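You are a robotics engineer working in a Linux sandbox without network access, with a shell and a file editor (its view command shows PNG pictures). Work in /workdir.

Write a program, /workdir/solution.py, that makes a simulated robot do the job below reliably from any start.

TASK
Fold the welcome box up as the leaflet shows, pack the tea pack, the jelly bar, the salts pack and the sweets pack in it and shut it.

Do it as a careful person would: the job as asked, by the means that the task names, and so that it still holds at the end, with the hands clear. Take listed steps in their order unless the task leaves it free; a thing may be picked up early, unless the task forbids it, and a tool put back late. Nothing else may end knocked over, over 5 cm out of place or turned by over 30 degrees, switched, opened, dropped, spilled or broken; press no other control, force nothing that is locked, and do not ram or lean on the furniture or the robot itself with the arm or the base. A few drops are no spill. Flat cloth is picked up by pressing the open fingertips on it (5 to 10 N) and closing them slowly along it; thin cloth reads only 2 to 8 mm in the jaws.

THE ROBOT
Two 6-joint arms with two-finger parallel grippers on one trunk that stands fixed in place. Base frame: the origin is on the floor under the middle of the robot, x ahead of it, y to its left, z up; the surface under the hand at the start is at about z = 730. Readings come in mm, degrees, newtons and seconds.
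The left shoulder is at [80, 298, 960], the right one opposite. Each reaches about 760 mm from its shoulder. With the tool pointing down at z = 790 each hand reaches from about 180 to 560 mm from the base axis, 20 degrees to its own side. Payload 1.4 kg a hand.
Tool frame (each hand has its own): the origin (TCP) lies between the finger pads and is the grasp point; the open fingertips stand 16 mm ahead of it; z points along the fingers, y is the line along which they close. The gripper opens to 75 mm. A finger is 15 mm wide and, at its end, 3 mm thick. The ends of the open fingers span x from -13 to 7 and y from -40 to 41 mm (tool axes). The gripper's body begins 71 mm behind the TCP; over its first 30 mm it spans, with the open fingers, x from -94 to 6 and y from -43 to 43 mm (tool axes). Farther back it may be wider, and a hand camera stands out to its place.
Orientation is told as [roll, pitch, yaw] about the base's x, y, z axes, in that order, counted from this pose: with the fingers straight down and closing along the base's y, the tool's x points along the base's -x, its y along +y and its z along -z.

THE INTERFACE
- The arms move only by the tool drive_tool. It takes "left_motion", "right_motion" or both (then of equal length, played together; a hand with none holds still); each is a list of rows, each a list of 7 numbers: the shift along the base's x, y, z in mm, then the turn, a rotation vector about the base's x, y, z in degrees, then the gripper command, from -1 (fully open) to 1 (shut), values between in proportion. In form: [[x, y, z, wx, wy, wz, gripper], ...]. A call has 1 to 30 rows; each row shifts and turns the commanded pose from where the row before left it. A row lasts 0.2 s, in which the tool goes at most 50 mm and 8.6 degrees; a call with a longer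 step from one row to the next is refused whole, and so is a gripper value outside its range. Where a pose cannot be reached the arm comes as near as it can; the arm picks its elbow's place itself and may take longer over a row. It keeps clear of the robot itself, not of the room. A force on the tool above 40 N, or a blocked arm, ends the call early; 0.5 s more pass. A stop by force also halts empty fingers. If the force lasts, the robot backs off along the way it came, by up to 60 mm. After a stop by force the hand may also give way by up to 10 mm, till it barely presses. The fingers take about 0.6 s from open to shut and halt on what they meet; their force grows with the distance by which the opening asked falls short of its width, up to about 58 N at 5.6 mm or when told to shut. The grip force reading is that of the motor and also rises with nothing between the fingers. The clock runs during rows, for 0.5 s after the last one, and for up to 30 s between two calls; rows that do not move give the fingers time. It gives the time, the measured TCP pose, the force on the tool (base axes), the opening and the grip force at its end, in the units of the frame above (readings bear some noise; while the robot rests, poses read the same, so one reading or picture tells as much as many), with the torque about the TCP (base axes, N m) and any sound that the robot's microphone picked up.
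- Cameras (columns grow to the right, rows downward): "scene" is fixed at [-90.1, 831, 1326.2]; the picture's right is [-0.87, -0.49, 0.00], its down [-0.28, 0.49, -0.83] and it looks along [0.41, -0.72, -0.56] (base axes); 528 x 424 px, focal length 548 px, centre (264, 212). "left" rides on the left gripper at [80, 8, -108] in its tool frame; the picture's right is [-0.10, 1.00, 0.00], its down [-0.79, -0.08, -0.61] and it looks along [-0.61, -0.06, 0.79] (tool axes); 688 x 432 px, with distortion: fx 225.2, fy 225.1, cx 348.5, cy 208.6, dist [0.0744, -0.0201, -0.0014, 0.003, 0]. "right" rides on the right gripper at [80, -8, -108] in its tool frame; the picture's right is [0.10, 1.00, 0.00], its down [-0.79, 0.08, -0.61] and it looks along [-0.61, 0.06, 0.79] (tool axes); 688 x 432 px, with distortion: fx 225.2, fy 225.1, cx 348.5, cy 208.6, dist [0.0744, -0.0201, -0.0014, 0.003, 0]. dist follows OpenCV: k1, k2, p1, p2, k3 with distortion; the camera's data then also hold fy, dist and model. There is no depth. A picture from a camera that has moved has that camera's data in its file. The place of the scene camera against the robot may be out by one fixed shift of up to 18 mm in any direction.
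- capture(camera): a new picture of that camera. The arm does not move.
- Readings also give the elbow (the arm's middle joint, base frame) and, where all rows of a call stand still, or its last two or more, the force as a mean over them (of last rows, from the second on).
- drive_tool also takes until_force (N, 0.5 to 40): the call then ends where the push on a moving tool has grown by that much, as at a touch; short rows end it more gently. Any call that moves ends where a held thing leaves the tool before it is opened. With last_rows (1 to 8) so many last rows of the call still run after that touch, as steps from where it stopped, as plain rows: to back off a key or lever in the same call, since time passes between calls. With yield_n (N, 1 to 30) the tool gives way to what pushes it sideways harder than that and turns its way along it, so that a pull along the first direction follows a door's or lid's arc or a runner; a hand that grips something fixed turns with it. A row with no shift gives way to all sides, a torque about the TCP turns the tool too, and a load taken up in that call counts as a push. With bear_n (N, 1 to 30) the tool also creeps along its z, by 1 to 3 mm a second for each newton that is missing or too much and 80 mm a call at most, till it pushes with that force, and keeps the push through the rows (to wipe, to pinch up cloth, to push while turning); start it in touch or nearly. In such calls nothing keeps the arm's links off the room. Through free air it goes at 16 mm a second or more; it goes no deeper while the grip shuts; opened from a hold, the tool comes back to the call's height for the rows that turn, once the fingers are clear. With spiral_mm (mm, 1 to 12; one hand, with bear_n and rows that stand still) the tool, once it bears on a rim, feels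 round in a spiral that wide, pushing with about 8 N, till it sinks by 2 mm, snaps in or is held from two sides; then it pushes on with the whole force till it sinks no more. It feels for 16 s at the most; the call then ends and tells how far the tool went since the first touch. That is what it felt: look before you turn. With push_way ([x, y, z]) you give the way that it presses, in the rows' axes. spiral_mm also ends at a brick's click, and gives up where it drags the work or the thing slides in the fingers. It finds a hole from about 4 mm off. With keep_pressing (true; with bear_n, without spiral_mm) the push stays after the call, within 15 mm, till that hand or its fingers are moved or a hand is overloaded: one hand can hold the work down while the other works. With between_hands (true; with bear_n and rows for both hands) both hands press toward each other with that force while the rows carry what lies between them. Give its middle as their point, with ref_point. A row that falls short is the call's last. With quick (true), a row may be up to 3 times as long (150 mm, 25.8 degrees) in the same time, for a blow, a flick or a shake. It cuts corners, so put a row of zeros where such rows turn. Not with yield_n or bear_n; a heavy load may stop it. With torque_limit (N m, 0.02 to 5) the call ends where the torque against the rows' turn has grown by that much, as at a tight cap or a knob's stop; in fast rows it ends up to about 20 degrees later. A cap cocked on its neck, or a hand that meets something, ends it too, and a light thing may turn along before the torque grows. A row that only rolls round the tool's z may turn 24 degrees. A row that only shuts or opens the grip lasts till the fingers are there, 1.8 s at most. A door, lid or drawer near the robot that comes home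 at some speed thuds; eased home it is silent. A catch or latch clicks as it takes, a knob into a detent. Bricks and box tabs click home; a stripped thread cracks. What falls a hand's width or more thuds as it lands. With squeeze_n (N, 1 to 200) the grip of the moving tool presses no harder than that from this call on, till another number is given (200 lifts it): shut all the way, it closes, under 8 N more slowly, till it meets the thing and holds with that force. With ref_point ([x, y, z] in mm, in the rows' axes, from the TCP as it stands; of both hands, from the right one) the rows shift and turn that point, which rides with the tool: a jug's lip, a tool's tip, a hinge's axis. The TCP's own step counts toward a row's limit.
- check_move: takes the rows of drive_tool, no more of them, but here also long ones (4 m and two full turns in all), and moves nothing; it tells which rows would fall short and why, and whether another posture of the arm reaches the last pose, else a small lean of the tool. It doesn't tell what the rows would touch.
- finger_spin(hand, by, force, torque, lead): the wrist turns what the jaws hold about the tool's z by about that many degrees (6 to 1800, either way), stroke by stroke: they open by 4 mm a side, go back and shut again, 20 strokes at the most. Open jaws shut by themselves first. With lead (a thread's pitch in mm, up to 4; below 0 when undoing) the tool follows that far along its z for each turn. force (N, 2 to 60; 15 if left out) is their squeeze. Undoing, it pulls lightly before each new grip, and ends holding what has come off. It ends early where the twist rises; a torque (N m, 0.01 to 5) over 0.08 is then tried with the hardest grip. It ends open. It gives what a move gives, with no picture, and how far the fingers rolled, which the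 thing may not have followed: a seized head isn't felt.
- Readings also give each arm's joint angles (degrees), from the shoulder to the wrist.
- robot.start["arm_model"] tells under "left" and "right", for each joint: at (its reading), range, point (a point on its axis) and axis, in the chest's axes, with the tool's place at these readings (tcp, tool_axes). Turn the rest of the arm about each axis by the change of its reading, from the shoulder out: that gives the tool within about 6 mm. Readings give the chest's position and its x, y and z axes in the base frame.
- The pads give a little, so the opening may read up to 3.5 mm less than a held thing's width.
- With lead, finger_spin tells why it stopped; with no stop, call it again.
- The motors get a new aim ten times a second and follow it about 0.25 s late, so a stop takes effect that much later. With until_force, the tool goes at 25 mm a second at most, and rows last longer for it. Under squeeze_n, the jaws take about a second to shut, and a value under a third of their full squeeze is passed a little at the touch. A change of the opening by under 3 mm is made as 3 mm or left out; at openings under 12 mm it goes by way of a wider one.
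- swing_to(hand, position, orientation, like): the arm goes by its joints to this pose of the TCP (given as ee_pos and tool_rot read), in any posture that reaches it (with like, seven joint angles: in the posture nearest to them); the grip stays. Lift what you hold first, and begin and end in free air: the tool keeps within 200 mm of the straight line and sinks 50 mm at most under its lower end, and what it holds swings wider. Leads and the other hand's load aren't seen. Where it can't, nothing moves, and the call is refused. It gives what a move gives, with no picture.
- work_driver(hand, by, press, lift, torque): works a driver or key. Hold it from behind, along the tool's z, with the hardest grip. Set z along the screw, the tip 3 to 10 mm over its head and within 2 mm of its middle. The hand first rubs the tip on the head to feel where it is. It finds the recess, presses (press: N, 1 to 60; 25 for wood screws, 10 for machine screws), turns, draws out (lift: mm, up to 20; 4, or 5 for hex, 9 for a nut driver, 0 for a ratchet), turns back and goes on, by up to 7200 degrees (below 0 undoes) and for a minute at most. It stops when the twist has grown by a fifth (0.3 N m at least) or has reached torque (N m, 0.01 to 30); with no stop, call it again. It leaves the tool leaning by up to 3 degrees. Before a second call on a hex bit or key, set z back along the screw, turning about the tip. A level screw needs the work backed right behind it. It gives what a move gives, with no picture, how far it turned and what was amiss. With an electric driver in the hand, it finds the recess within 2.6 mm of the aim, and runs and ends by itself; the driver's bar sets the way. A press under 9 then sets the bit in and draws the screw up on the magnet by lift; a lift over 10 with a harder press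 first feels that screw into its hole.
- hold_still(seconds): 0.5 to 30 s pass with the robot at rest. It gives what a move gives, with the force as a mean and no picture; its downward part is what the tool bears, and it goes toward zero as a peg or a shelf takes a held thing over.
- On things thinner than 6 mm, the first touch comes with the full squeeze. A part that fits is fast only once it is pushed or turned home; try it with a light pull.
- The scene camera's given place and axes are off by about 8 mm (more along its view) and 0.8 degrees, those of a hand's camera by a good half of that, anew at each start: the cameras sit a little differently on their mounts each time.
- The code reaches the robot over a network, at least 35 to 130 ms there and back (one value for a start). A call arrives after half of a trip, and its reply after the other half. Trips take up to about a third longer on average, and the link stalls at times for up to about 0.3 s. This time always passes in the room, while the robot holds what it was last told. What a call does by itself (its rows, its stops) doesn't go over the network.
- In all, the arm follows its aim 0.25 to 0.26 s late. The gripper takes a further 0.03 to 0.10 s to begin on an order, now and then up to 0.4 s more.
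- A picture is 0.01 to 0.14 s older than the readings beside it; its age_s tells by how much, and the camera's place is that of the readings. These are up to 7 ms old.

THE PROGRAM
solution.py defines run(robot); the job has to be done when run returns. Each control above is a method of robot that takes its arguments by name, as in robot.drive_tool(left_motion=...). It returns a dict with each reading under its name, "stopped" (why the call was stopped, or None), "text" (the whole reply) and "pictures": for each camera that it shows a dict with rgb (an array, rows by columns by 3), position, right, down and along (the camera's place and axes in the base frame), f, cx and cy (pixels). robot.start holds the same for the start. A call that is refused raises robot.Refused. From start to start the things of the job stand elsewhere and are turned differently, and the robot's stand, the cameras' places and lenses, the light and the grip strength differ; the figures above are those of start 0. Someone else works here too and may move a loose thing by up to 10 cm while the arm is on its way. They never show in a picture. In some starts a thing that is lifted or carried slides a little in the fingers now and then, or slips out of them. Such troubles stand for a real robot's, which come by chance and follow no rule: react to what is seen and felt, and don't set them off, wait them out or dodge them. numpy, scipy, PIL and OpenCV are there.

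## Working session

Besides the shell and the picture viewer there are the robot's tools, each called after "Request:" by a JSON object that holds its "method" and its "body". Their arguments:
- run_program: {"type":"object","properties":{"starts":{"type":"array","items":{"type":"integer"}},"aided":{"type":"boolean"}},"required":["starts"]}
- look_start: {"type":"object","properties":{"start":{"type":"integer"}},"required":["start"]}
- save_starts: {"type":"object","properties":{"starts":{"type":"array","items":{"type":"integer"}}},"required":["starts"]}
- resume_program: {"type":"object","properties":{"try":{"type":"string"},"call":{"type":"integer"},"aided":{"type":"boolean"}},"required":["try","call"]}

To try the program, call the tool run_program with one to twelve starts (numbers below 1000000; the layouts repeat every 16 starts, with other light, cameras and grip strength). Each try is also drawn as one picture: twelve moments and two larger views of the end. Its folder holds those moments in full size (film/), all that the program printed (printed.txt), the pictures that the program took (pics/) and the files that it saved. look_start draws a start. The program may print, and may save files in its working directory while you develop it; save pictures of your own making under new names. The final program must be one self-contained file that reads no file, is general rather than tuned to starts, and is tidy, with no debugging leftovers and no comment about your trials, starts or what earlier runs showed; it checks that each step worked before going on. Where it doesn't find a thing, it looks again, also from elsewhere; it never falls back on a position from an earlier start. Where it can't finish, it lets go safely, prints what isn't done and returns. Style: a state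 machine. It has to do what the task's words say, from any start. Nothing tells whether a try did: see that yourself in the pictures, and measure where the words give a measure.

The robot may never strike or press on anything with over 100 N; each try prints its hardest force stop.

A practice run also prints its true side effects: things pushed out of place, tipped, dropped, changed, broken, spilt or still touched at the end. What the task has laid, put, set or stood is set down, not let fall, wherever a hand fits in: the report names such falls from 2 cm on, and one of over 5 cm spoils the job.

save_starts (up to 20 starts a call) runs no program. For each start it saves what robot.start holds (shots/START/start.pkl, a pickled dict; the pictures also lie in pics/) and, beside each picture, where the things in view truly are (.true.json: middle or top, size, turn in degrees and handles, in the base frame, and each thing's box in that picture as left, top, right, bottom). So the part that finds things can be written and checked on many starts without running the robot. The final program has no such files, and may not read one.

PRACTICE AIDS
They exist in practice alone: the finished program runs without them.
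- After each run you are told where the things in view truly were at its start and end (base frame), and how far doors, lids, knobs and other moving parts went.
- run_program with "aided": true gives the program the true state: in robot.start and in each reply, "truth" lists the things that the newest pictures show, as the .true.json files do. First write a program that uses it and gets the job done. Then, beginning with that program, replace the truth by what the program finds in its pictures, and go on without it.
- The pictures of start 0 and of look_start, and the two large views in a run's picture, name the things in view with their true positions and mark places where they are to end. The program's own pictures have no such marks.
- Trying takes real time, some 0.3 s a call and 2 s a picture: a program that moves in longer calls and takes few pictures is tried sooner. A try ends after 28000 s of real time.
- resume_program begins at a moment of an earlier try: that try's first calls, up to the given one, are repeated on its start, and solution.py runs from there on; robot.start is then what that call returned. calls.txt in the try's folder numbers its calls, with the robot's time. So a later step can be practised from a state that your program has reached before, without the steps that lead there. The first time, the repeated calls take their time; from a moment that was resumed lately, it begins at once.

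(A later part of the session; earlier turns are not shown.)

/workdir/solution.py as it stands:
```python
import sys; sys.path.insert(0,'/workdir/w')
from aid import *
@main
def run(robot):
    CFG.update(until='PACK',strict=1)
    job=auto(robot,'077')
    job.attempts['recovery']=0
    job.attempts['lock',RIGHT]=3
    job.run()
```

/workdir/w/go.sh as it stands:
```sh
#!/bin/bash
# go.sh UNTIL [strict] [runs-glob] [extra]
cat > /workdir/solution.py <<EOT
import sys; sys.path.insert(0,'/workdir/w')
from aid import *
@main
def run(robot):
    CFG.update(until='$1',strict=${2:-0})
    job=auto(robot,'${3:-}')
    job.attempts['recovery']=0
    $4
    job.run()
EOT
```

```bash
cd /workdir; cat src/e_things.py src/f_hold.py src/i_packing.py src/j_lid.py
```

```text
# ----------------------------------------------------------------------------- the packs and the leaflet

PACK_HEIGHT = 17.0
COMPASS = np.array([(cosd(angle), sind(angle)) for angle in range(0, 360, 15)])


def patches(mask):
    solid = ndimage.binary_closing(ndimage.binary_opening(mask, np.ones((2, 2))), np.ones((5, 5)))
    labels, count = ndimage.label(solid)
    areas = np.bincount(labels.ravel())
    return [labels == label for label in range(1, count + 1) if 70 < areas[label] < 30000]


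class Pack:
    """A pack: its look, where it was last seen (x, y, yaw), and how and where it goes into the carton."""

    def __init__(self, name, size, hues, saturation, side, lengthwise, berth, offset, pitch, lean):
        self.name, self.size, self.hues, self.saturation = name, vec(*size), hues, saturation
        self.side, self.lengthwise, self.berth = side, lengthwise, berth
        self.offset, self.pitch, self.lean = offset, pitch, lean
        self.place, self.doubt = None, np.inf

    def corners(self, place, heights=(0,)):
        return np.array([turn(place[2] * Z) @ vec(*(self.size / 2 * signs), TABLE + z) + vec(*place[:2], 0)
                         for z in heights for signs in product(SIDES, SIDES)])

    def distance(self, points):
        """Level distance of the nearest of these points from the pack."""
        local = (np.array(points)[:, :2] - self.place[:2]) @ turn(self.place[2] * Z)[:2, :2]
        return np.linalg.norm(np.maximum(np.abs(local) - self.size / 2, 0), axis=1).min()

    def blobs(self, picture):
        """The patches of the pack's colour, each with the heights of the corners that bound it: whole, and its bright top."""
        hue, saturation, value = np.moveaxis(cv2.cvtColor(picture.rgb / 255, cv2.COLOR_RGB2HSV), -1, 0)
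        mask = (hue > self.hues[0]) & (hue < self.hues[1]) & (saturation > self.saturation) & (saturation * value > 0.06)
        for whole in patches(mask):
            top = whole & mask & (value > 0.72 * np.percentile(value[whole], 60))
            for patch, heights in [(whole, (0, PACK_HEIGHT))] + [(patch, (PACK_HEIGHT,)) for patch in patches(top)]:
                yield np.argwhere(patch)[:, ::-1], heights

    def find(self, picture):
        """Fit the pack's shape to the patches of its colour; returns its place and the doubt about it in mm."""
        best = None, np.inf
        for pixels, heights in self.blobs(picture):
            middle = picture.on_level(pixels.mean(axis=0), TABLE + PACK_HEIGHT)[0]
            if not (130 < middle[0] < 760 and abs(middle[1]) < 660):
                continue
            extent, scale = (pixels @ COMPASS.T).max(axis=0) + 0.5, np.linalg.norm(picture.slopes(middle)[:, :2], -2)
            for yaw in (0, 60, 120):
                fit = least_squares(lambda place: (picture.project(self.corners(place, heights)) @ COMPASS.T).max(axis=0) - extent,
                                    vec(*middle[:2], yaw), diff_step=1e-4, max_nfev=12)
                doubt = (np.sqrt(np.mean(fit.fun ** 2)) + 0.5) / scale
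                if doubt < min(best[1], 9):
                    best = fit.x, doubt
        return best

    def spot(self, pictures, doubt_limit=np.inf):
        """Look for the pack anew in these pictures; False if none shows it well enough."""
        place, doubt = min((self.find(picture) for picture in pictures), key=lambda found: found[1])
        if doubt < doubt_limit:
            before = 0 if self.place is None else self.place[2]
            self.place, self.doubt = vec(*place[:2], before + wrap(place[2] - before, 180)), doubt
        return doubt < doubt_limit


def all_packs():
    """In the order of packing."""
    return [Pack("jelly bar", (72, 30), (295, 352), 0.2, LEFT, False, (4, 9.5), 0, 30, 0),
            Pack("tea pack", (68, 42), (80, 135), 0.2, LEFT, False, (4, 52), 0, 30, -6),
            Pack("sweets pack", (56, 36), (45, 66), 0.3, RIGHT, True, (-19, 43), 8, 24, -3),
            Pack("salts pack", (62, 40), (188, 225), 0.22, RIGHT, True, (25, 43), -8, 35, -6)]


def leaflet_points(picture):
    """Points of the table that the white leaflet stands on or hides."""
    top, bottom = picture.rgb.max(axis=-1), picture.rgb.min(axis=-1)
    white = cv2.morphologyEx(((bottom > 115) & (bottom > 0.83 * top)).astype(np.uint8), cv2.MORPH_OPEN, np.ones((3, 3)))
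    labels = ndimage.label(white)[0]
    large = white * (np.bincount(labels.ravel())[labels] > 250)
    pixels = np.argwhere(large[::2, ::2])[:, ::-1] * 2
    points = picture.on_level(np.vstack([pixels, (0, 0)]), TABLE)[:-1, :2]
    return np.unique(np.round(points[(points[:, 0] > 450) & (points[:, 0] < 850) & (np.abs(points[:, 1]) < 520)] / 8) * 8, axis=0)


# ----------------------------------------------------------------------------- holding and dragging the carton

HOME = vec(364, 0, 0)
BASE_SPOTS = both_halves([(-10, 47)])
SIDE_SPOTS = both_halves([(-10, 185), (10, 180), (-10, 170)])
FLAT_SPOTS = SIDE_SPOTS + both_halves([(0, 120), (-85, 105), (-88, 45), (0, 70), (85, 110), (170, 60), (245, 40)])


def parked(hands, side, width=60):
    return hands.at(side, (-35, 240, 130), attitude(0, 5), width)


def beside(hands, side, width=0):
    return hands.at(side, (-28, 185, 135), attitude(-80, 12), width)


def park(hands, *sides):
    hands.move({side: parked(hands, side) for side in sides})


def hold_down(hands, side, spot=(-15, 28), force=15, ahead=0, out=8, drift=0):
    """Press on the base with the shut fingers."""
    def pose(z, push=(0, 0, 0)):
        return hands.at(side, (*spot, z), attitude(-90, 25, ahead, out), 0, push=push)

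    hands.move({side: [beside(hands, side), pose(110)]})
    hands.look(side)
    hands.move({side: pose(25)}, speed=130)
    hands.move({side: [pose(0), pose(CARD, (0, drift, -force))]}, speed=80)


def let_go(hands, side):
    goal = hands.goal[side]
    hands.move({side: [goal.shifted(), goal.shifted(105 * Z)]}, speed=120)
    hands.move({side: [beside(hands, side, 40), parked(hands, side)]})


def carry(hands, target, steps):
    """Move the believed carton step by step to target = (x, y, yaw), yielding the share of the way."""
    start = hands.belief.place[[0, 1, 3]]
    for share in np.arange(1, steps + 1) / steps:
        hands.belief.place[[0, 1, 3]] = start + (target - start) * share
        yield share


def slide(hands, target, spots, force=8):
    """Press on two of these spots of the carton, as far apart as can be, and slide it toward target = (x, y, yaw)."""
    belief, start = hands.belief, hands.belief.place[[0, 1, 3]]
    twist = wrap(target[2] - start[2])
    twist = 0 if abs(twist) > 40 and np.linalg.norm(target[:2] - start[:2]) > 45 else np.clip(twist, -50, 50)
    end = vec(*target[:2], start[2] + twist)
    middle = (start + end) / 2

    def pose(side, place, z, hold):
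        spot, yaw, pitch = hold
        frame = attitude(side * yaw + (place[2] - middle[2]) / 2, pitch, 0, side * 8)
        return Goal(vec(*place[:2], TABLE + z) + turn(place[2] * Z) @ vec(*spot, 0), frame, 0)

    def choose(side):
        outward = {spot: side * (turn(middle[2] * Z) @ vec(*spot, 0))[1] for spot in spots}
        for spot in sorted((spot for spot in spots if outward[spot] > 25), key=outward.get, reverse=True):
            for hold in ((spot, *way) for way in ((0, 22), (0, 8), (-15, 38), (-80, 20))):
                if hands.reaches(side, pose(side, start, 100, hold), *(pose(side, place, -15, hold) for place in (start, end))):
                    return hold
        raise Trouble("the carton is out of reach")

    holds = {side: choose(side) for side in SIDES}
    hands.move({side: pose(side, start, 110, holds[side]) for side in SIDES})
    for side in SIDES:
        hands.look(side)
    start = belief.place[[0, 1, 3]]
    hands.move({side: pose(side, start, 25, holds[side]) for side in SIDES})
    hands.move({side: [pose(side, start, 0, holds[side]), pose(side, start, 1, holds[side]).shifted(push=-force * Z)]
                for side in SIDES}, speed=80)
    first_miss, paths = {side: hands.miss(side) for side in SIDES}, {side: [] for side in SIDES}
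    for _ in carry(hands, end, 3):
        for side in SIDES:
            goal = pose(side, belief.place[[0, 1, 3]], 1, holds[side])
            way = goal.point - hands.goal[side].point
            paths[side].append(goal.shifted(push=force * (0.45 * way / max(np.linalg.norm(way), 5) - Z)))
    hands.move(paths, speed=80, rest=1)
    ends = {side: paths[side][-1] for side in SIDES}
    lag = {side: (first_miss[side] - hands.miss(side)) * (1, 1, 0) for side in SIDES}
    hands.move({side: ends[side].shifted(1.5 * lag[side], push=ends[side].push) for side in SIDES}, speed=80, rest=1)
    hands.move({side: [hands.here(side).shifted(), hands.here(side).shifted(110 * Z)] for side in SIDES}, speed=140)



# ----------------------------------------------------------------------------- packing

CARRY_HEIGHT = 26


class Grip:
    """How the jaws sit on a pack: along its length or across it, turned by twist against it."""

    def __init__(self, pack, lengthwise, twist, pitch, offset=0):
        self.side, self.twist, self.pitch, self.offset = pack.side, twist, pitch, offset
        self.span = pack.size[0 if lengthwise else 1]
        self.opening = min(OPEN, self.span + 24)

    def pose(self, place, lift, width=0):
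        yaw = place[2] + self.twist
        point = vec(*place[:2], TABLE + PACK_HEIGHT / 2 + lift) + self.offset * turn(yaw * Z)[:, 0]
        return Goal(point, attitude(yaw, self.pitch), width, PAD)

    def fingertips(self, place):
        goal = self.pose(place, 0)
        return [goal.tcp + goal.frame @ vec(x, side * (self.opening / 2 + 4), 14) for x in (-14, 7) for side in SIDES]

    def check(self, hands):
        if not -7 < hands.arms[self.side].width - self.span < 4:
            raise Interrupted("the pack isn't in the fingers")


def choose_grip(hands, pack, others, final):
    """A grip that the arm can take where the pack lies; a final one also suits the pack's berth."""
    if final:
        ways = [(pack.lengthwise, pack.pitch, pack.offset)]
    else:
        senses = {pack.lengthwise: True, False: True}
        ways = [(lengthwise, pitch, 0) for pitch in (25, 12, 36, 0, 45) for lengthwise in senses]
    outward = np.degrees(np.arctan2(pack.place[1] - pack.side * 298, pack.place[0] - 80))
    for lengthwise, pitch, offset in ways:
        first = wrap(pack.place[2] + 90 * lengthwise - outward, 180) + outward
        for yaw in (first, first - 180 * np.sign(first - outward)):
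            grip = Grip(pack, lengthwise, yaw - pack.place[2], pitch, offset)
            room = all(other.distance(grip.fingertips(pack.place)) > 7 for other in others)
            if room and abs(yaw) < 125 and hands.reaches(pack.side, *(grip.pose(pack.place, z) for z in (70, 0))):
                return grip
    return None


def hover(hands, pack, goal):
    """Go above a pack and look at it; True if it lies where it was thought to."""
    side, thought = pack.side, pack.place.copy()
    hands.move({side: goal})
    if not pack.spot([hands.look(side)]):
        pack.place = None
        raise Interrupted("a pack isn't where it was")
    return np.linalg.norm(pack.place[:2] - thought[:2]) < 22 and abs(pack.place[2] - thought[2]) < 12


def pick(hands, pack, others, final):
    """Take a pack; returns the grip, or None if there is none to be had."""
    side = pack.side
    for _ in range(4):
        grip = choose_grip(hands, pack, others, final)
        if grip is None:
            return None
        if hover(hands, pack, grip.pose(pack.place, 70, grip.opening)):
            break
    hands.move({side: grip.pose(pack.place, 24, grip.opening)}, speed=120)
    hands.settle(side)
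    hands.move({side: grip.pose(pack.place, 0, grip.opening)}, speed=70)
    hands.settle(side, 2)
    hands.move({side: grip.pose(pack.place, 0)}, rest=3, squeeze_n=12)
    grip.check(hands)
    hands.move({side: grip.pose(pack.place, CARRY_HEIGHT)}, speed=100)
    grip.check(hands)
    return grip


def draw_nearer(hands, pack):
    """Press on a pack that can't be gripped where it lies, and slide it toward the middle of the hand's reach."""
    side = pack.side
    way = vec(400, side * 340, 0) - vec(*pack.place[:2], 0)
    way *= min(1, 100 / np.linalg.norm(way))
    outward = np.degrees(np.arctan2(pack.place[1] - side * 298, pack.place[0] - 80))
    frame = attitude(outward, np.interp(pack.place[0], (280, 560), (0, 45)))

    def pose(lift, share=0, push=(0, 0, 0)):
        return Goal(vec(*pack.place[:2], TABLE + PACK_HEIGHT + lift) + share * way, frame, 16, push=push)

    hover(hands, pack, pose(60, 0.15))
    hands.move({side: [pose(20), pose(0), pose(0, 0, -3 * Z)]}, speed=80)
    hands.move({side: pose(0, 1, 1.2 * way / np.linalg.norm(way) - 3 * Z)}, speed=70, rest=1)
    hands.move({side: [pose(0, 1), pose(70, 1)]}, speed=120)
    pack.place[:2] += way[:2]
    pack.spot([hands.look(side)])


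def set_aside(hands, pack, others, blocked):
    """Put a pack on a free spot at its side of the carton, turned to suit its final grip."""
    side, grip = pack.side, pick(hands, pack, others, final=False)
    if grip is None:
        return draw_nearer(hands, pack)
    spots = sorted(product(range(360, 481, 20), side * np.arange(330, 491, 20)),
                   key=lambda spot: np.linalg.norm(spot - pack.place[:2]) + abs(spot[1]))
    spots = [spot for spot in spots if cdist([spot], blocked).min() > 70 and all(other.distance([spot]) > 62 for other in others)]
    yaw = 0 if grip.span == pack.size[0 if pack.lengthwise else 1] else -70 * side
    place = vec(*spots[0], yaw - grip.twist) if spots else pack.place
    hands.move({side: [grip.pose((pack.place + place) / 2, CARRY_HEIGHT), grip.pose(place, CARRY_HEIGHT)]})
    grip.check(hands)
    hands.move({side: grip.pose(place, -1)}, speed=60, rest=1)
    hands.move({side: grip.pose(place, 0, grip.opening)}, rest=1, squeeze_n=200)
    hands.move({side: grip.pose(place, 75, grip.opening)}, speed=140)
    pack.place = place


def stow(hands, pack, grip):
    """Carry a pack into its berth and set it down."""
    side = pack.side

    def pose(lift, width=0, spot=pack.berth, lean=pack.lean):
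        point = spot[0] + pack.offset, spot[1], CARD + PACK_HEIGHT / 2 + lift
        return hands.at(side, point, attitude(0, pack.pitch, 0, lean), width, anchor=PAD)

    above = pack.berth[0] - 10, pack.berth[1]
    hands.move({side: pose(CARRY_HEIGHT, spot=(-15, 190), lean=0)})
    hands.look(side)
    grip.check(hands)
    hands.move({side: [pose(72, spot=(-15, 150), lean=0), pose(72, spot=above)]})
    hands.look(side)
    hands.move({side: [pose(60), pose(22)]}, speed=100)
    hands.settle(side, 1)
    hands.move({side: pose(0)}, speed=50, rest=1)
    width = hands.arms[side].width + 7
    hands.move({side: pose(0.5, width)}, rest=2, squeeze_n=200)
    hands.move({side: [pose(40, width), pose(105, width, above)]}, speed=100)
    park(hands, side)


# ----------------------------------------------------------------------------- wings, tuck and lid

LID_LENGTH = 109.6


def lid_axes(hands, lid):
    """Middle of the lid's crease, and the directions up the lid and away from its inner face."""
    back = hands.belief.angle("back")
    return (vec(BASE_X, 0, CARD / 2) + WALL * wall_axes(BACK, back)[0], *wall_axes(BACK, back + lid))


def roll_wings(hands, top=120, rest=65):
    """Pinch both wings and bend them in by turns, each hand holding the carton for the other."""
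    crease, up, inward = lid_axes(hands, hands.belief.angle("lid"))
    first = {side: hands.belief.angle(("wing", side)) for side in SIDES}

    def pose(side, wing, width=0, back=0, press=0):
        along = Y * cosd(wing) + inward * sind(wing)
        z, x = -(up + along) * np.sqrt(0.5), (along - up) * np.sqrt(0.5)
        point = crease + 85 * Y + 78 * up + 30 * along - back * z
        return hands.at(side, point, np.array([x, np.cross(z, x), z]).T, width, 0, -press * Z, MID)

    hands.move({side: pose(side, first[side], 50, 65) for side in SIDES})
    for side in SIDES:
        hands.look(side)
    hands.move({side: pose(side, first[side], 50) for side in SIDES}, speed=80)
    hands.move({side: [pose(side, first[side], width) for width in (25, 0)] for side in SIDES}, rest=1, squeeze_n=30)
    keys = [(first[LEFT], first[RIGHT]), (50, 50), (top, 50), (rest, rest), (rest - 10, top), (rest, rest)]
    for start, end in pairwise(keys):
        hands.move({side: [pose(side, wing, press=1) for wing in np.linspace(start[index], end[index], 5)[1:]]
                    for index, side in enumerate(SIDES)}, rest=3)
    hands.move({side: [pose(side, rest, 24), pose(side, rest, 24, 60)] for side in SIDES}, squeeze_n=200)
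    for side in SIDES:
        hands.belief.expect(("wing", side), 62, 7)


def flatten_wings(hands, top=168):
    """From both sides at once, press the wings nearly flat against the lid, so that they spring back to square."""
    crease, up, inward = lid_axes(hands, hands.belief.angle("lid"))
    first, root = np.mean([hands.belief.angle(("wing", side)) for side in SIDES]), crease + 85 * Y + 58 * up

    def pose(side, wing, push=0, out=0):
        point = root + 36 * (Y * cosd(wing) + inward * sind(wing)) + 1.5 * (Y * sind(wing) - inward * cosd(wing))
        width = root[0] - point[0] + np.interp(wing, (90, 130), (14, 1))
        return hands.at(side, point + out * Y, attitude(-90, 60), max(width, 0), -1, -push * sind(wing) * Y)

    hands.move({side: pose(side, first, 0, 70) for side in SIDES}, speed=140)
    for side in SIDES:
        hands.look(side)
    hands.move({side: pose(side, first, 0, 15) for side in SIDES}, speed=120)
    hands.move({side: [pose(side, wing, np.interp(wing, (first, 110), (1, 4))) for wing in np.linspace(first, top, 9)]
                for side in SIDES}, speed=60)
    hands.wait(2)
    hands.move({side: [pose(side, wing) for wing in np.linspace(top, 90, 4)] + [pose(side, 90, 0, 70)] for side in SIDES},
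               speed=90)
    for side in SIDES:
        hands.belief.expect(("wing", side), 96, 7)


def on_tuck(hands, side, lid, tuck, roll, width=0, push=0, down=0, pull=0, away=0, off=0):
    """The rear finger on the back of the tuck flap, pushing that flap, down the lid and forward."""
    crease, up, inward = lid_axes(hands, lid)
    along, face = lid_axes(hands, lid + tuck)[1:]
    frame = attitude(-90, 30, -roll)
    point = crease + LID_LENGTH * up + 35 * along + 4 * Y - away * frame[:, 2]
    point -= (CARD / 2 + off + 3 * max(0, -cosd(lid + tuck - roll))) * face
    return hands.at(side, point, frame, width, int(width < 45), push * face - down * up + pull * inward)


def on_lid(hands, side, lid, push=0, off=0, along=0, reach=45, y=14, ahead=12):
    """The shut fingers on the back of the lid."""
    crease, up, inward = lid_axes(hands, lid)
    point = crease + reach * up + y * Y - (1 + off + 3 * cosd(lid + ahead)) * inward
    return hands.at(side, point, attitude(-90, 28, ahead), 0, 0, push * inward + along * up)


def shut_lid(hands, side, top=110):
    """One hand folds the tuck and leads it in behind the front wall, while the other brings the lid down."""
    other, first = -side, hands.belief.angle("lid")
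    hands.move({other: hands.at(other, (-10, 220, 170), attitude(0, 15), 60),
                side: hands.at(side, (0, 180, 250), attitude(-90, 40), 50)})
    hands.move({side: on_tuck(hands, side, first, 0, 0, 50, away=50)})
    hands.look(side)
    hands.move({side: on_tuck(hands, side, first, 0, 0, 50)}, speed=80)
    hands.move({side: on_tuck(hands, side, first, 0, 0)}, rest=2, squeeze_n=45)
    hands.move({side: on_tuck(hands, side, first, 0, 0, down=7)}, speed=80)
    hands.move({side: [on_tuck(hands, side, 0, tuck, tuck, down=7) for tuck in np.linspace(0, 68, 7)[1:]]}, spin=35)
    keys = ((0, 78, 64, 8, 0, 7), (0, 90, 60, 13, 0, 7), (3, 102, 58, 20, 6, 0, 0.5), (5, top, 55, 40, 6, 0, 1.5),
            (12, top, 42, 40, 6, 0, 2), (20, top, 30, 40, 6, 0, 2))
    for pair in (keys[:2], keys[2:4], keys[4:]):
        hands.move({side: [on_tuck(hands, side, *key) for key in pair]}, speed=60, spin=25, squeeze_n=200)
    hands.move({other: [on_lid(hands, other, 20, off=20).shifted(other * 200 * Y + 30 * Z),
                        on_lid(hands, other, 20, off=30).shifted(other * 120 * Y), on_lid(hands, other, 20, off=20)]})
    hands.move({other: [on_lid(hands, other, 20), on_lid(hands, other, 20, 2)]}, speed=70)
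    for lid in (32, 44, 55, 64, 73):
        hands.move({side: on_tuck(hands, side, lid, top, 24, 40, 6, pull=0.7),
                    other: on_lid(hands, other, lid, 3.5, along=2 * sind(lid))}, speed=60)
    hands.move({side: [on_tuck(hands, side, 73, 100, 24, 40), on_tuck(hands, side, 73, 100, 24, 40, off=20).shifted(10 * Z)],
                other: [on_lid(hands, other, 75, 3)] * 2}, speed=80)
    hands.move({other: [on_lid(hands, other, 85, 6), on_lid(hands, other, 92, 12)]}, speed=60, rest=2)

    def near_front(push=0, off=0):
        return on_lid(hands, side, 92, push, off, reach=95, y=20, ahead=-20)

    hands.move({side: [near_front(off=35).shifted(-30 * X), near_front(off=25)]})
    hands.move({side: [near_front(), near_front(15)]}, speed=70, rest=2)
    hands.move({hand: [hands.goal[hand].shifted(), hands.goal[hand].shifted(80 * Z + hand * 30 * Y)] for hand in SIDES}, speed=80)
    hands.belief.expect("lid", 90, 5)
    hands.belief.expect("tuck", 90, 5)
```

```bash
cd /workdir; cat src/k_job.py; bash w/go.sh DONE 2 083
```

```text
# ----------------------------------------------------------------------------- the job

class State(Enum):
    SURVEY = "finding the blank and the packs"
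    CLEAR = "clearing the packs from around the blank"
    ALIGN = "sliding the blank into reach"
    BACK_WALL = "folding up the back wall"
    FRONT_WALL = "folding up the front wall"
    EARS = "folding in the ears"
    SIDE_WALLS = "folding up the side walls"
    LOCK = "locking the side walls"
    PACK = "packing"
    WINGS = "folding the lid's wings"
    LID = "shutting the lid"
    DONE = "done"


SURVEY_VIEWS = ((400, 170, 200), 0), ((270, 340, 220), 0), ((450, 320, 190), -90), ((330, 150, 200), -90)
ANY_PLACE = list(product((340, 480), (-100, 40, 180), range(-180, 180, 30)))


class Job:
    """Each state looks at what is believed, does the next piece of its work, checks it and names the next state."""

    def __init__(self, robot):
        self.hands, self.packs = Hands(robot), all_packs()
        self.belief = self.hands.belief
        self.state, self.attempts = State.SURVEY, Counter()
        self.leaflet, self.flat_place = np.zeros((0, 2)), None
        self.locked, self.packed, self.calibrated = [], [], False

    def run(self):
        try:
            while self.state is not State.DONE:
                self.step()
        except Trouble as trouble:
            self.withdraw()
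            states = list(State)
            print(f"Gave up: {trouble}. Not done:", "; ".join(state.value for state in states[states.index(self.state):-1]))

    def step(self):
        try:
            self.state = getattr(self, self.state.name.lower())()
        except (Interrupted, self.hands.robot.Refused) as reason:
            print(f"While {self.state.value}: {reason}")
            self.recover()

    def attempt(self, what, limit):
        self.attempts[what] += 1
        if self.attempts[what] > limit:
            raise Trouble(f"{self.state.value} didn't work")

    # -- looking

    def inspect(self, *creases):
        """With both hands clear, find the carton and these folds anew."""
        hands = self.hands
        for view in (parked, beside):
            hands.move({side: view(hands, side, 60) for side in SIDES})
            x, y, _, yaw = self.belief.place
            near = list(product(x + vec(-60, 0, 60), y + vec(-60, 0, 60), yaw + vec(-20, 0, 20)))
            if hands.review([hands.picture(side) for side in SIDES], creases, near):
                break
        else:
            if not hands.review(self.view_from(*SURVEY_VIEWS[1]), [*creases, "back", "front", "lid"], ANY_PLACE):
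                raise Trouble("the carton can't be made out")
        park(hands, *SIDES)

    def view_from(self, point, yaw):
        self.hands.move({side: Goal(point * vec(1, side, 1) + TABLE * Z, attitude(side * yaw), 0) for side in SIDES})
        return [self.hands.picture(side) for side in SIDES]

    def find_packs(self, packs):
        for view in SURVEY_VIEWS[1:]:
            if any(pack.place is None for pack in packs):
                pictures = self.view_from(*view)
                for pack in packs:
                    pack.spot(pictures)
        if any(pack.place is None for pack in packs):
            raise Trouble("a pack can't be found")

    def angle(self, crease):
        return self.belief.angle(crease)

    def others(self, pack):
        return [other for other in self.packs if other is not pack and other.place is not None]

    def is_near(self, target, shift, twist):
        x, y, _, yaw = self.belief.place
        return np.hypot(x - target[0], y - target[1]) < shift and abs(wrap(yaw - target[2])) < twist

    def bring_to(self, target, shift=18, twist=7):
        """Slide the part-folded carton to where the hands can work on it."""
        hands = self.hands
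        for _ in range(3):
            if self.is_near(target, shift, twist):
                break
            if len(self.locked) == 2:
                pinch_side_walls(hands, *SIDES)
                move_by_walls(hands, target)
                release_pinch(hands, *SIDES)
            else:
                flat = [side for side in SIDES if self.angle(("outer", side)) < 10 > self.angle(("inner", side))]
                slide(hands, target, [spot for spot in SIDE_SPOTS if np.sign(spot[1]) in flat] + BASE_SPOTS)
            self.inspect()

    # -- going wrong

    def withdraw(self):
        """Let go and bring both hands clear."""
        hands = self.hands
        for side in SIDES:
            for _ in range(2):
                try:
                    goal = hands.here(side)
                    width = min(OPEN, hands.arms[side].width + 16)
                    hands.move({side: goal.shifted(width=width)}, rest=1, squeeze_n=200)
                    back = -25 * goal.frame[:, 2] + 10 * Z
                    hands.move({side: [goal.shifted(back, width), goal.shifted(back + max(
                        TABLE + 120 - goal.point[2], 10) * Z + side * 20 * Y, width)]}, speed=90)
                    break
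                except (Interrupted, hands.robot.Refused):
                    continue

    def recover(self):
        self.attempt("recovery", 12)
        self.withdraw()
        try:
            if self.state in (State.SURVEY, State.CLEAR, State.ALIGN):
                self.state = State.SURVEY
            else:
                self.inspect(*self.loose_creases())
        except (Interrupted, self.hands.robot.Refused):
            self.recover()

    def loose_creases(self):
        """The folds that the present state may have changed."""
        def pairs(*names):
            return [(name, side) for name in names for side in SIDES]

        if self.state in (State.BACK_WALL, State.FRONT_WALL, State.EARS):
            return ["back", "front", *pairs("front ear", "back ear", "wing")]
        if self.state in (State.SIDE_WALLS, State.LOCK):
            return ["back", "front", *(crease for crease in pairs("outer", "top", "inner") if crease[1] not in self.locked)]
        return ["lid", "tuck", *pairs("wing")]

    # -- the states

    def survey(self):
        self.attempt("survey", 6)
        found = False
        for pack in self.packs:
            pack.place, pack.doubt = None, np.inf
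        for index, view in enumerate(SURVEY_VIEWS):
            if index > 1 and found and all(pack.doubt < 5 for pack in self.packs):
                break
            pictures = self.view_from(*view)
            self.belief.note_floor(pictures)
            if found:
                self.hands.review(pictures)
            else:
                self.belief.loosen(100, 90)
                found = self.hands.review(pictures, (), ANY_PLACE, needed=0.5)
            self.leaflet = np.vstack([self.leaflet, *map(leaflet_points, pictures)])
            for pack in self.packs:
                pack.spot(pictures, pack.doubt)
        if not found:
            return State.SURVEY
        near = self.leaflet[np.abs(self.leaflet[:, 1]) < 295]
        room = np.min(near[:, 0] - np.sqrt(295 ** 2 - near[:, 1] ** 2), initial=380)
        self.flat_place = vec(np.clip(min(room, max(self.belief.place[0], 355)), 300, 380), 0, 4)
        return State.CLEAR

    def swept(self):
        """Points of the table that the blank passes over, or where the hands work."""
        outline, start = np.vstack([EDGE_POINT[::3], *OUTLINES]), self.belief.place[[0, 1, 3]]
        shift, twist = self.flat_place[:2] - start[:2], wrap(self.flat_place[2] - start[2])
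        shares = [(share, share * (abs(twist) <= 30)) for share in np.linspace(0, 1, 6)] + [(1, share) for share in np.linspace(0, 1, 12)]
        points = [(outline @ turn((start[2] + turned * twist) * Z).T)[:, :2] + start[:2] + shifted * shift for shifted, turned in shares]
        return np.vstack(points + [np.array(list(product(range(190, 531, 20), range(-250, 251, 20))))])

    def clear(self):
        self.find_packs(self.packs)
        blocked = self.swept()
        for pack in self.packs:
            if pack.distance(blocked) < 22:
                self.attempt(("clear", pack.name), 5)
                set_aside(self.hands, pack, self.others(pack), np.vstack([blocked, self.leaflet]))
                return State.CLEAR
        return State.ALIGN

    def align(self):
        hands = self.hands
        if not self.is_near(self.flat_place, 16, 6):
            self.attempt("align", 9)
            hands.move({side: hands.here(side).shifted(max(TABLE + 110 - hands.here(side).point[2], 0) * Z) for side in SIDES})
            slide(hands, self.flat_place, FLAT_SPOTS)
            x, y, _, yaw = self.belief.place
            near = list(product(x + vec(-50, 0, 50), y + vec(-50, 0, 50), yaw + vec(-30, 0, 30)))
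            return State.ALIGN if hands.review(self.view_from((340, 170, 180), 0), (), near, 0.45) else State.SURVEY
        for point, frame in (((0, 130, 150), attitude()), ((0, 135, 70), attitude(-90, 0, 0, 15)), ((10, 95, 50), attitude(0, 25, 0, 20))):
            hands.move({side: hands.at(side, point, frame, OPEN) for side in SIDES})
            for side in SIDES:
                hands.look(side)
        park(hands, *SIDES)
        return State.BACK_WALL

    def working_hand(self, what):
        return LEFT if self.attempts[what] in (3, 4) else RIGHT

    def back_wall(self):
        hands, wall = self.hands, self.angle("back")
        if wall > 66:
            return State.FRONT_WALL
        self.attempt("back wall", 5)
        side = self.working_hand("back wall")
        if wall < 22:
            self.bring_to(self.flat_place * (1, 1, -side), 25, 10)
            lift_by_ear(hands, side, BACK, 44)
            wall, ear = 42, 33
        else:
            ear = self.angle(("back ear", side))
            pinch_ear(hands, side, BACK, wall, ear)
        bend_over(hands, side, BACK, wall, ear, vec(395, 0, -18 * side), vec(385, 0, 15))
        self.inspect("back", ("back ear", side), ("wing", side))
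        return State.BACK_WALL

    def front_wall(self):
        hands, wall = self.hands, self.angle("front")
        if wall > 68:
            return State.EARS
        self.attempt("front wall", 6)
        side = RIGHT
        if wall < 30:
            self.bring_to(vec(385, 0, 15))
            tip_up_front(hands, side)
        else:
            self.bring_to(vec(408, 0, -3), 22, 9)
            wall, ear = wall + 8, self.angle(("front ear", side))
            pinch_ear(hands, side, FRONT, wall, ear)
            bend_over(hands, side, FRONT, wall, ear, vec(365, 0, -12), vec(355, 0, 4))
        self.inspect("front", "back", ("front ear", side))
        return State.FRONT_WALL

    def ears(self):
        hands = self.hands
        for side in (RIGHT, LEFT):
            ends = [end for end in (BACK, FRONT) if self.angle((EAR_NAME[end], side)) < 62]
            if ends:
                self.attempt(("ears", side), 4)
                self.bring_to(HOME)
                hold_down(hands, -side)
                hands.look(side)
                for end in ends:
                    fold_ear(hands, side, end)
                park(hands, side)
                let_go(hands, -side)
                self.inspect("back", "front", *((name, side) for name in EAR_NAME.values()))
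                return State.EARS
        return State.SIDE_WALLS

    def side_walls(self):
        hands = self.hands
        for side in (LEFT, RIGHT):
            if self.angle(("outer", side)) < 22:
                self.attempt(("side wall", side), 4)
                self.bring_to(HOME, 22, 9)
                hold_down(hands, -side, out=4)
                raise_side(hands, side)
                park(hands, side)
                let_go(hands, -side)
                self.inspect(("outer", side), "back", "front")
                return State.SIDE_WALLS
        return State.LOCK

    def lock(self):
        hands = self.hands
        if len(self.locked) == 2:
            return State.PACK
        side = LEFT if self.locked else RIGHT
        self.attempt(("lock", side), 4)
        self.bring_to(HOME, 30, 11)
        if self.locked:
            clamp_side_wall(hands, -side)
        elif self.angle("front") > 77 and self.angle("back") > 75:
            stand_back(hands, -side)
        else:
            stand_front(hands, side)
            stand_back(hands, -side)
            release_front(hands, side)
        hands.look(side)
        if self.angle(("outer", side)) < 22:
            raise_side(hands, side)
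        hands.clicks = 0
        stuck = roll_side(hands, side) and pinch_flat(hands, side) and not stroke_down(hands, side, 12, 18)
        release_pinch(hands, -side)
        if stuck:
            stand_front(hands, -side)
            stroke_down(hands, side, 16, 22)
            release_front(hands, -side)
        if hands.clicks >= 2:
            self.locked.append(side)
            for crease in ("outer", "top", "inner", "front ear", "back ear"):
                self.belief.expect((crease, side), 90, 1)
        release_pinch(hands, side)
        self.inspect(*self.loose_creases())
        return State.LOCK

    def pack(self):
        hands = self.hands
        if len(self.packed) == len(self.packs):
            return State.WINGS
        pack = self.packs[len(self.packed)]
        self.attempt(("pack", pack.name), 7)
        if not self.packed:
            self.bring_to(HOME, 25, 10)
        self.find_packs([pack])
        park(hands, *SIDES)
        others = [other for other in self.others(pack) if other not in self.packed]
        grip = pick(hands, pack, others, final=True)
        if grip is None:
            set_aside(hands, pack, others, np.vstack([self.belief.place[:2], self.leaflet]))
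        else:
            stow(hands, pack, grip)
            self.packed.append(pack)
            self.inspect()
        return State.PACK

    def wings(self):
        wings = [("wing", side) for side in SIDES]
        least = min(map(self.angle, wings))
        if least > 84:
            return State.LID
        self.attempt("wings", 5)
        if least < 40:
            roll_wings(self.hands)
        else:
            flatten_wings(self.hands)
        self.inspect("lid", *wings)
        return State.WINGS

    def lid(self):
        if self.angle("lid") > 84:
            return State.DONE
        self.attempt("lid", 1)
        shut_lid(self.hands, RIGHT)
        self.inspect("lid", "tuck")
        return State.LID


def run(robot):
    Job(robot).run()
```

Request:
{"method": "resume_program", "body": {"try": "083_start0", "call": 387, "aided": true}}

```text
start 0: the program ran to its end; ended at 809 s after 161 calls; force stops 0; side effects: none; picture: runs/084_start0/film.png
truly, at the start (base frame, mm): welcome box middle [411.0, 125.0, 731.0], turned -92.0 degrees; tea pack middle [513.0, 364.0, 738.0], turned 137.0 degrees; welcome box inside top [415.0, 125.0, 732.0], turned -92.0 degrees; jelly bar middle [364.0, 502.0, 738.0], turned -44.0 degrees; salts pack middle [617.0, -112.0, 738.0], turned -129.0 degrees; sweets pack middle [275.0, -58.0, 738.0], turned 57.0 degrees; welcome box right front ear middle [323.0, 13.0, 731.0], turned to -0.0 degrees (shut 90.0, open 0.0); welcome box right wall top middle [405.0, -28.0, 731.0], turned to 0.0 degrees (shut 90.0, open 0.0); welcome box right outer wall middle [406.0, 3.0, 731.0], turned to 0.0 degrees (shut 90.0, open 0.0); welcome box right inner wall middle [403.0, -58.0, 731.0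], turned to 0.0 degrees (shut 90.0, open 0.0); welcome box front wall middle [327.0, 128.0, 731.0], turned to 0.0 degrees (shut 90.0, open 0.0); welcome box left front ear middle [333.0, 244.0, 731.0], turned to -0.0 degrees (shut 90.0, open 0.0); welcome box left wall top middle [417.0, 277.0, 731.0], turned to 0.0 degrees (shut 90.0, open 0.0); welcome box left outer wall middle [416.0, 247.0, 731.0], turned to -0.0 degrees (shut 90.0, open 0.0); welcome box left inner wall middle [419.0, 308.0, 731.0], turned to 0.0 degrees (shut 90.0, open 0.0); welcome box right back ear middle [489.0, 6.0, 731.0], turned to 0.0 degrees (shut 90.0, open 0.0)
truly, at the end (base frame, mm): welcome box middle [335.0, -5.0, 731.0], turned -77.0 degrees; tea pack middle [326.0, 45.0, 740.0], turned -166.0 degrees; welcome box inside top [338.0, -5.0, 732.0], turned -77.0 degrees; jelly bar middle [347.0, -11.0, 740.0], turned 27.0 degrees; salts pack middle [373.0, -43.0, 750.0], turned -74.0 degrees; sweets pack middle [330.0, -67.0, 749.0], turned 102.0 degrees; welcome box right lid wing middle [389.0, -82.0, 845.0], turned to 86.2 degrees (shut 90.0, open 0.0); welcome box left lid wing middle [352.0, 84.0, 845.0], turned to 95.4 degrees (shut 90.0, open 0.0); welcome box right wall top middle [355.0, -94.0, 788.0], turned to 87.3 degrees (shut 90.0, open 0.0); welcome box left wall top middle [314.0, 84.0, 788.0], turned to 87.9 degrees (shut 90.0, open 0.0); welcome box right outer wall middle [355.0, -97.0, 760.0], turned to 89.6 degrees (shut 90.0, open 0.0); welcome box right inner wall middle [354.0, -92.0, 760.0], turned to 93.1 degrees (shut 90.0, open 0.0); welcome box left outer wall middle [314.0, 86.0, 760.0], turned to 89.5 degrees (shut 90.0, open 0.0); welcome box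 left inner wall middle [315.0, 81.0, 760.0], turned to 91.4 degrees (shut 90.0, open 0.0); welcome box left back ear middle [345.0, 90.0, 758.0], turned to 89.5 degrees (shut 90.0, open 0.0); welcome box tuck flap middle [373.0, 3.0, 914.0], turned to 51.7 degrees (shut 90.0, open 0.0)
truly, parts that move: welcome box right front ear turns from 90 (shut) to 0 (open) degrees: -0 at the start, -0 to 97.9 on the way, 89.5 at the end; welcome box right wall top turns from 90 (shut) to 0 (open) degrees: 0 at the start, 0 to 94.4 on the way, 87.3 at the end; welcome box right outer wall turns from 90 (shut) to 0 (open) degrees: 0 at the start, 0 to 90.5 on the way, 89.6 at the end; welcome box right inner wall turns from 90 (shut) to 0 (open) degrees: 0 at the start, 0 to 103.3 on the way, 93.1 at the end; welcome box front wall turns from 90 (shut) to 0 (open) degrees: 0 at the start, 0 to 91.8 on the way, 89.3 at the end; welcome box left front ear turns from 90 (shut) to 0 (open) degrees: -0 at the start, -0 to 90.1 on the way, 89.5 at the end; welcome box left wall top turns from 90 (shut) to 0 (open) degrees: 0 at the start, 0 to 103 on the way, 87.9 at the end; welcome box left outer wall turns from 90 (shut) to 0 (open) degrees: -0 at the start, -0 to 90.5 on the way, 89.5 at the end
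```

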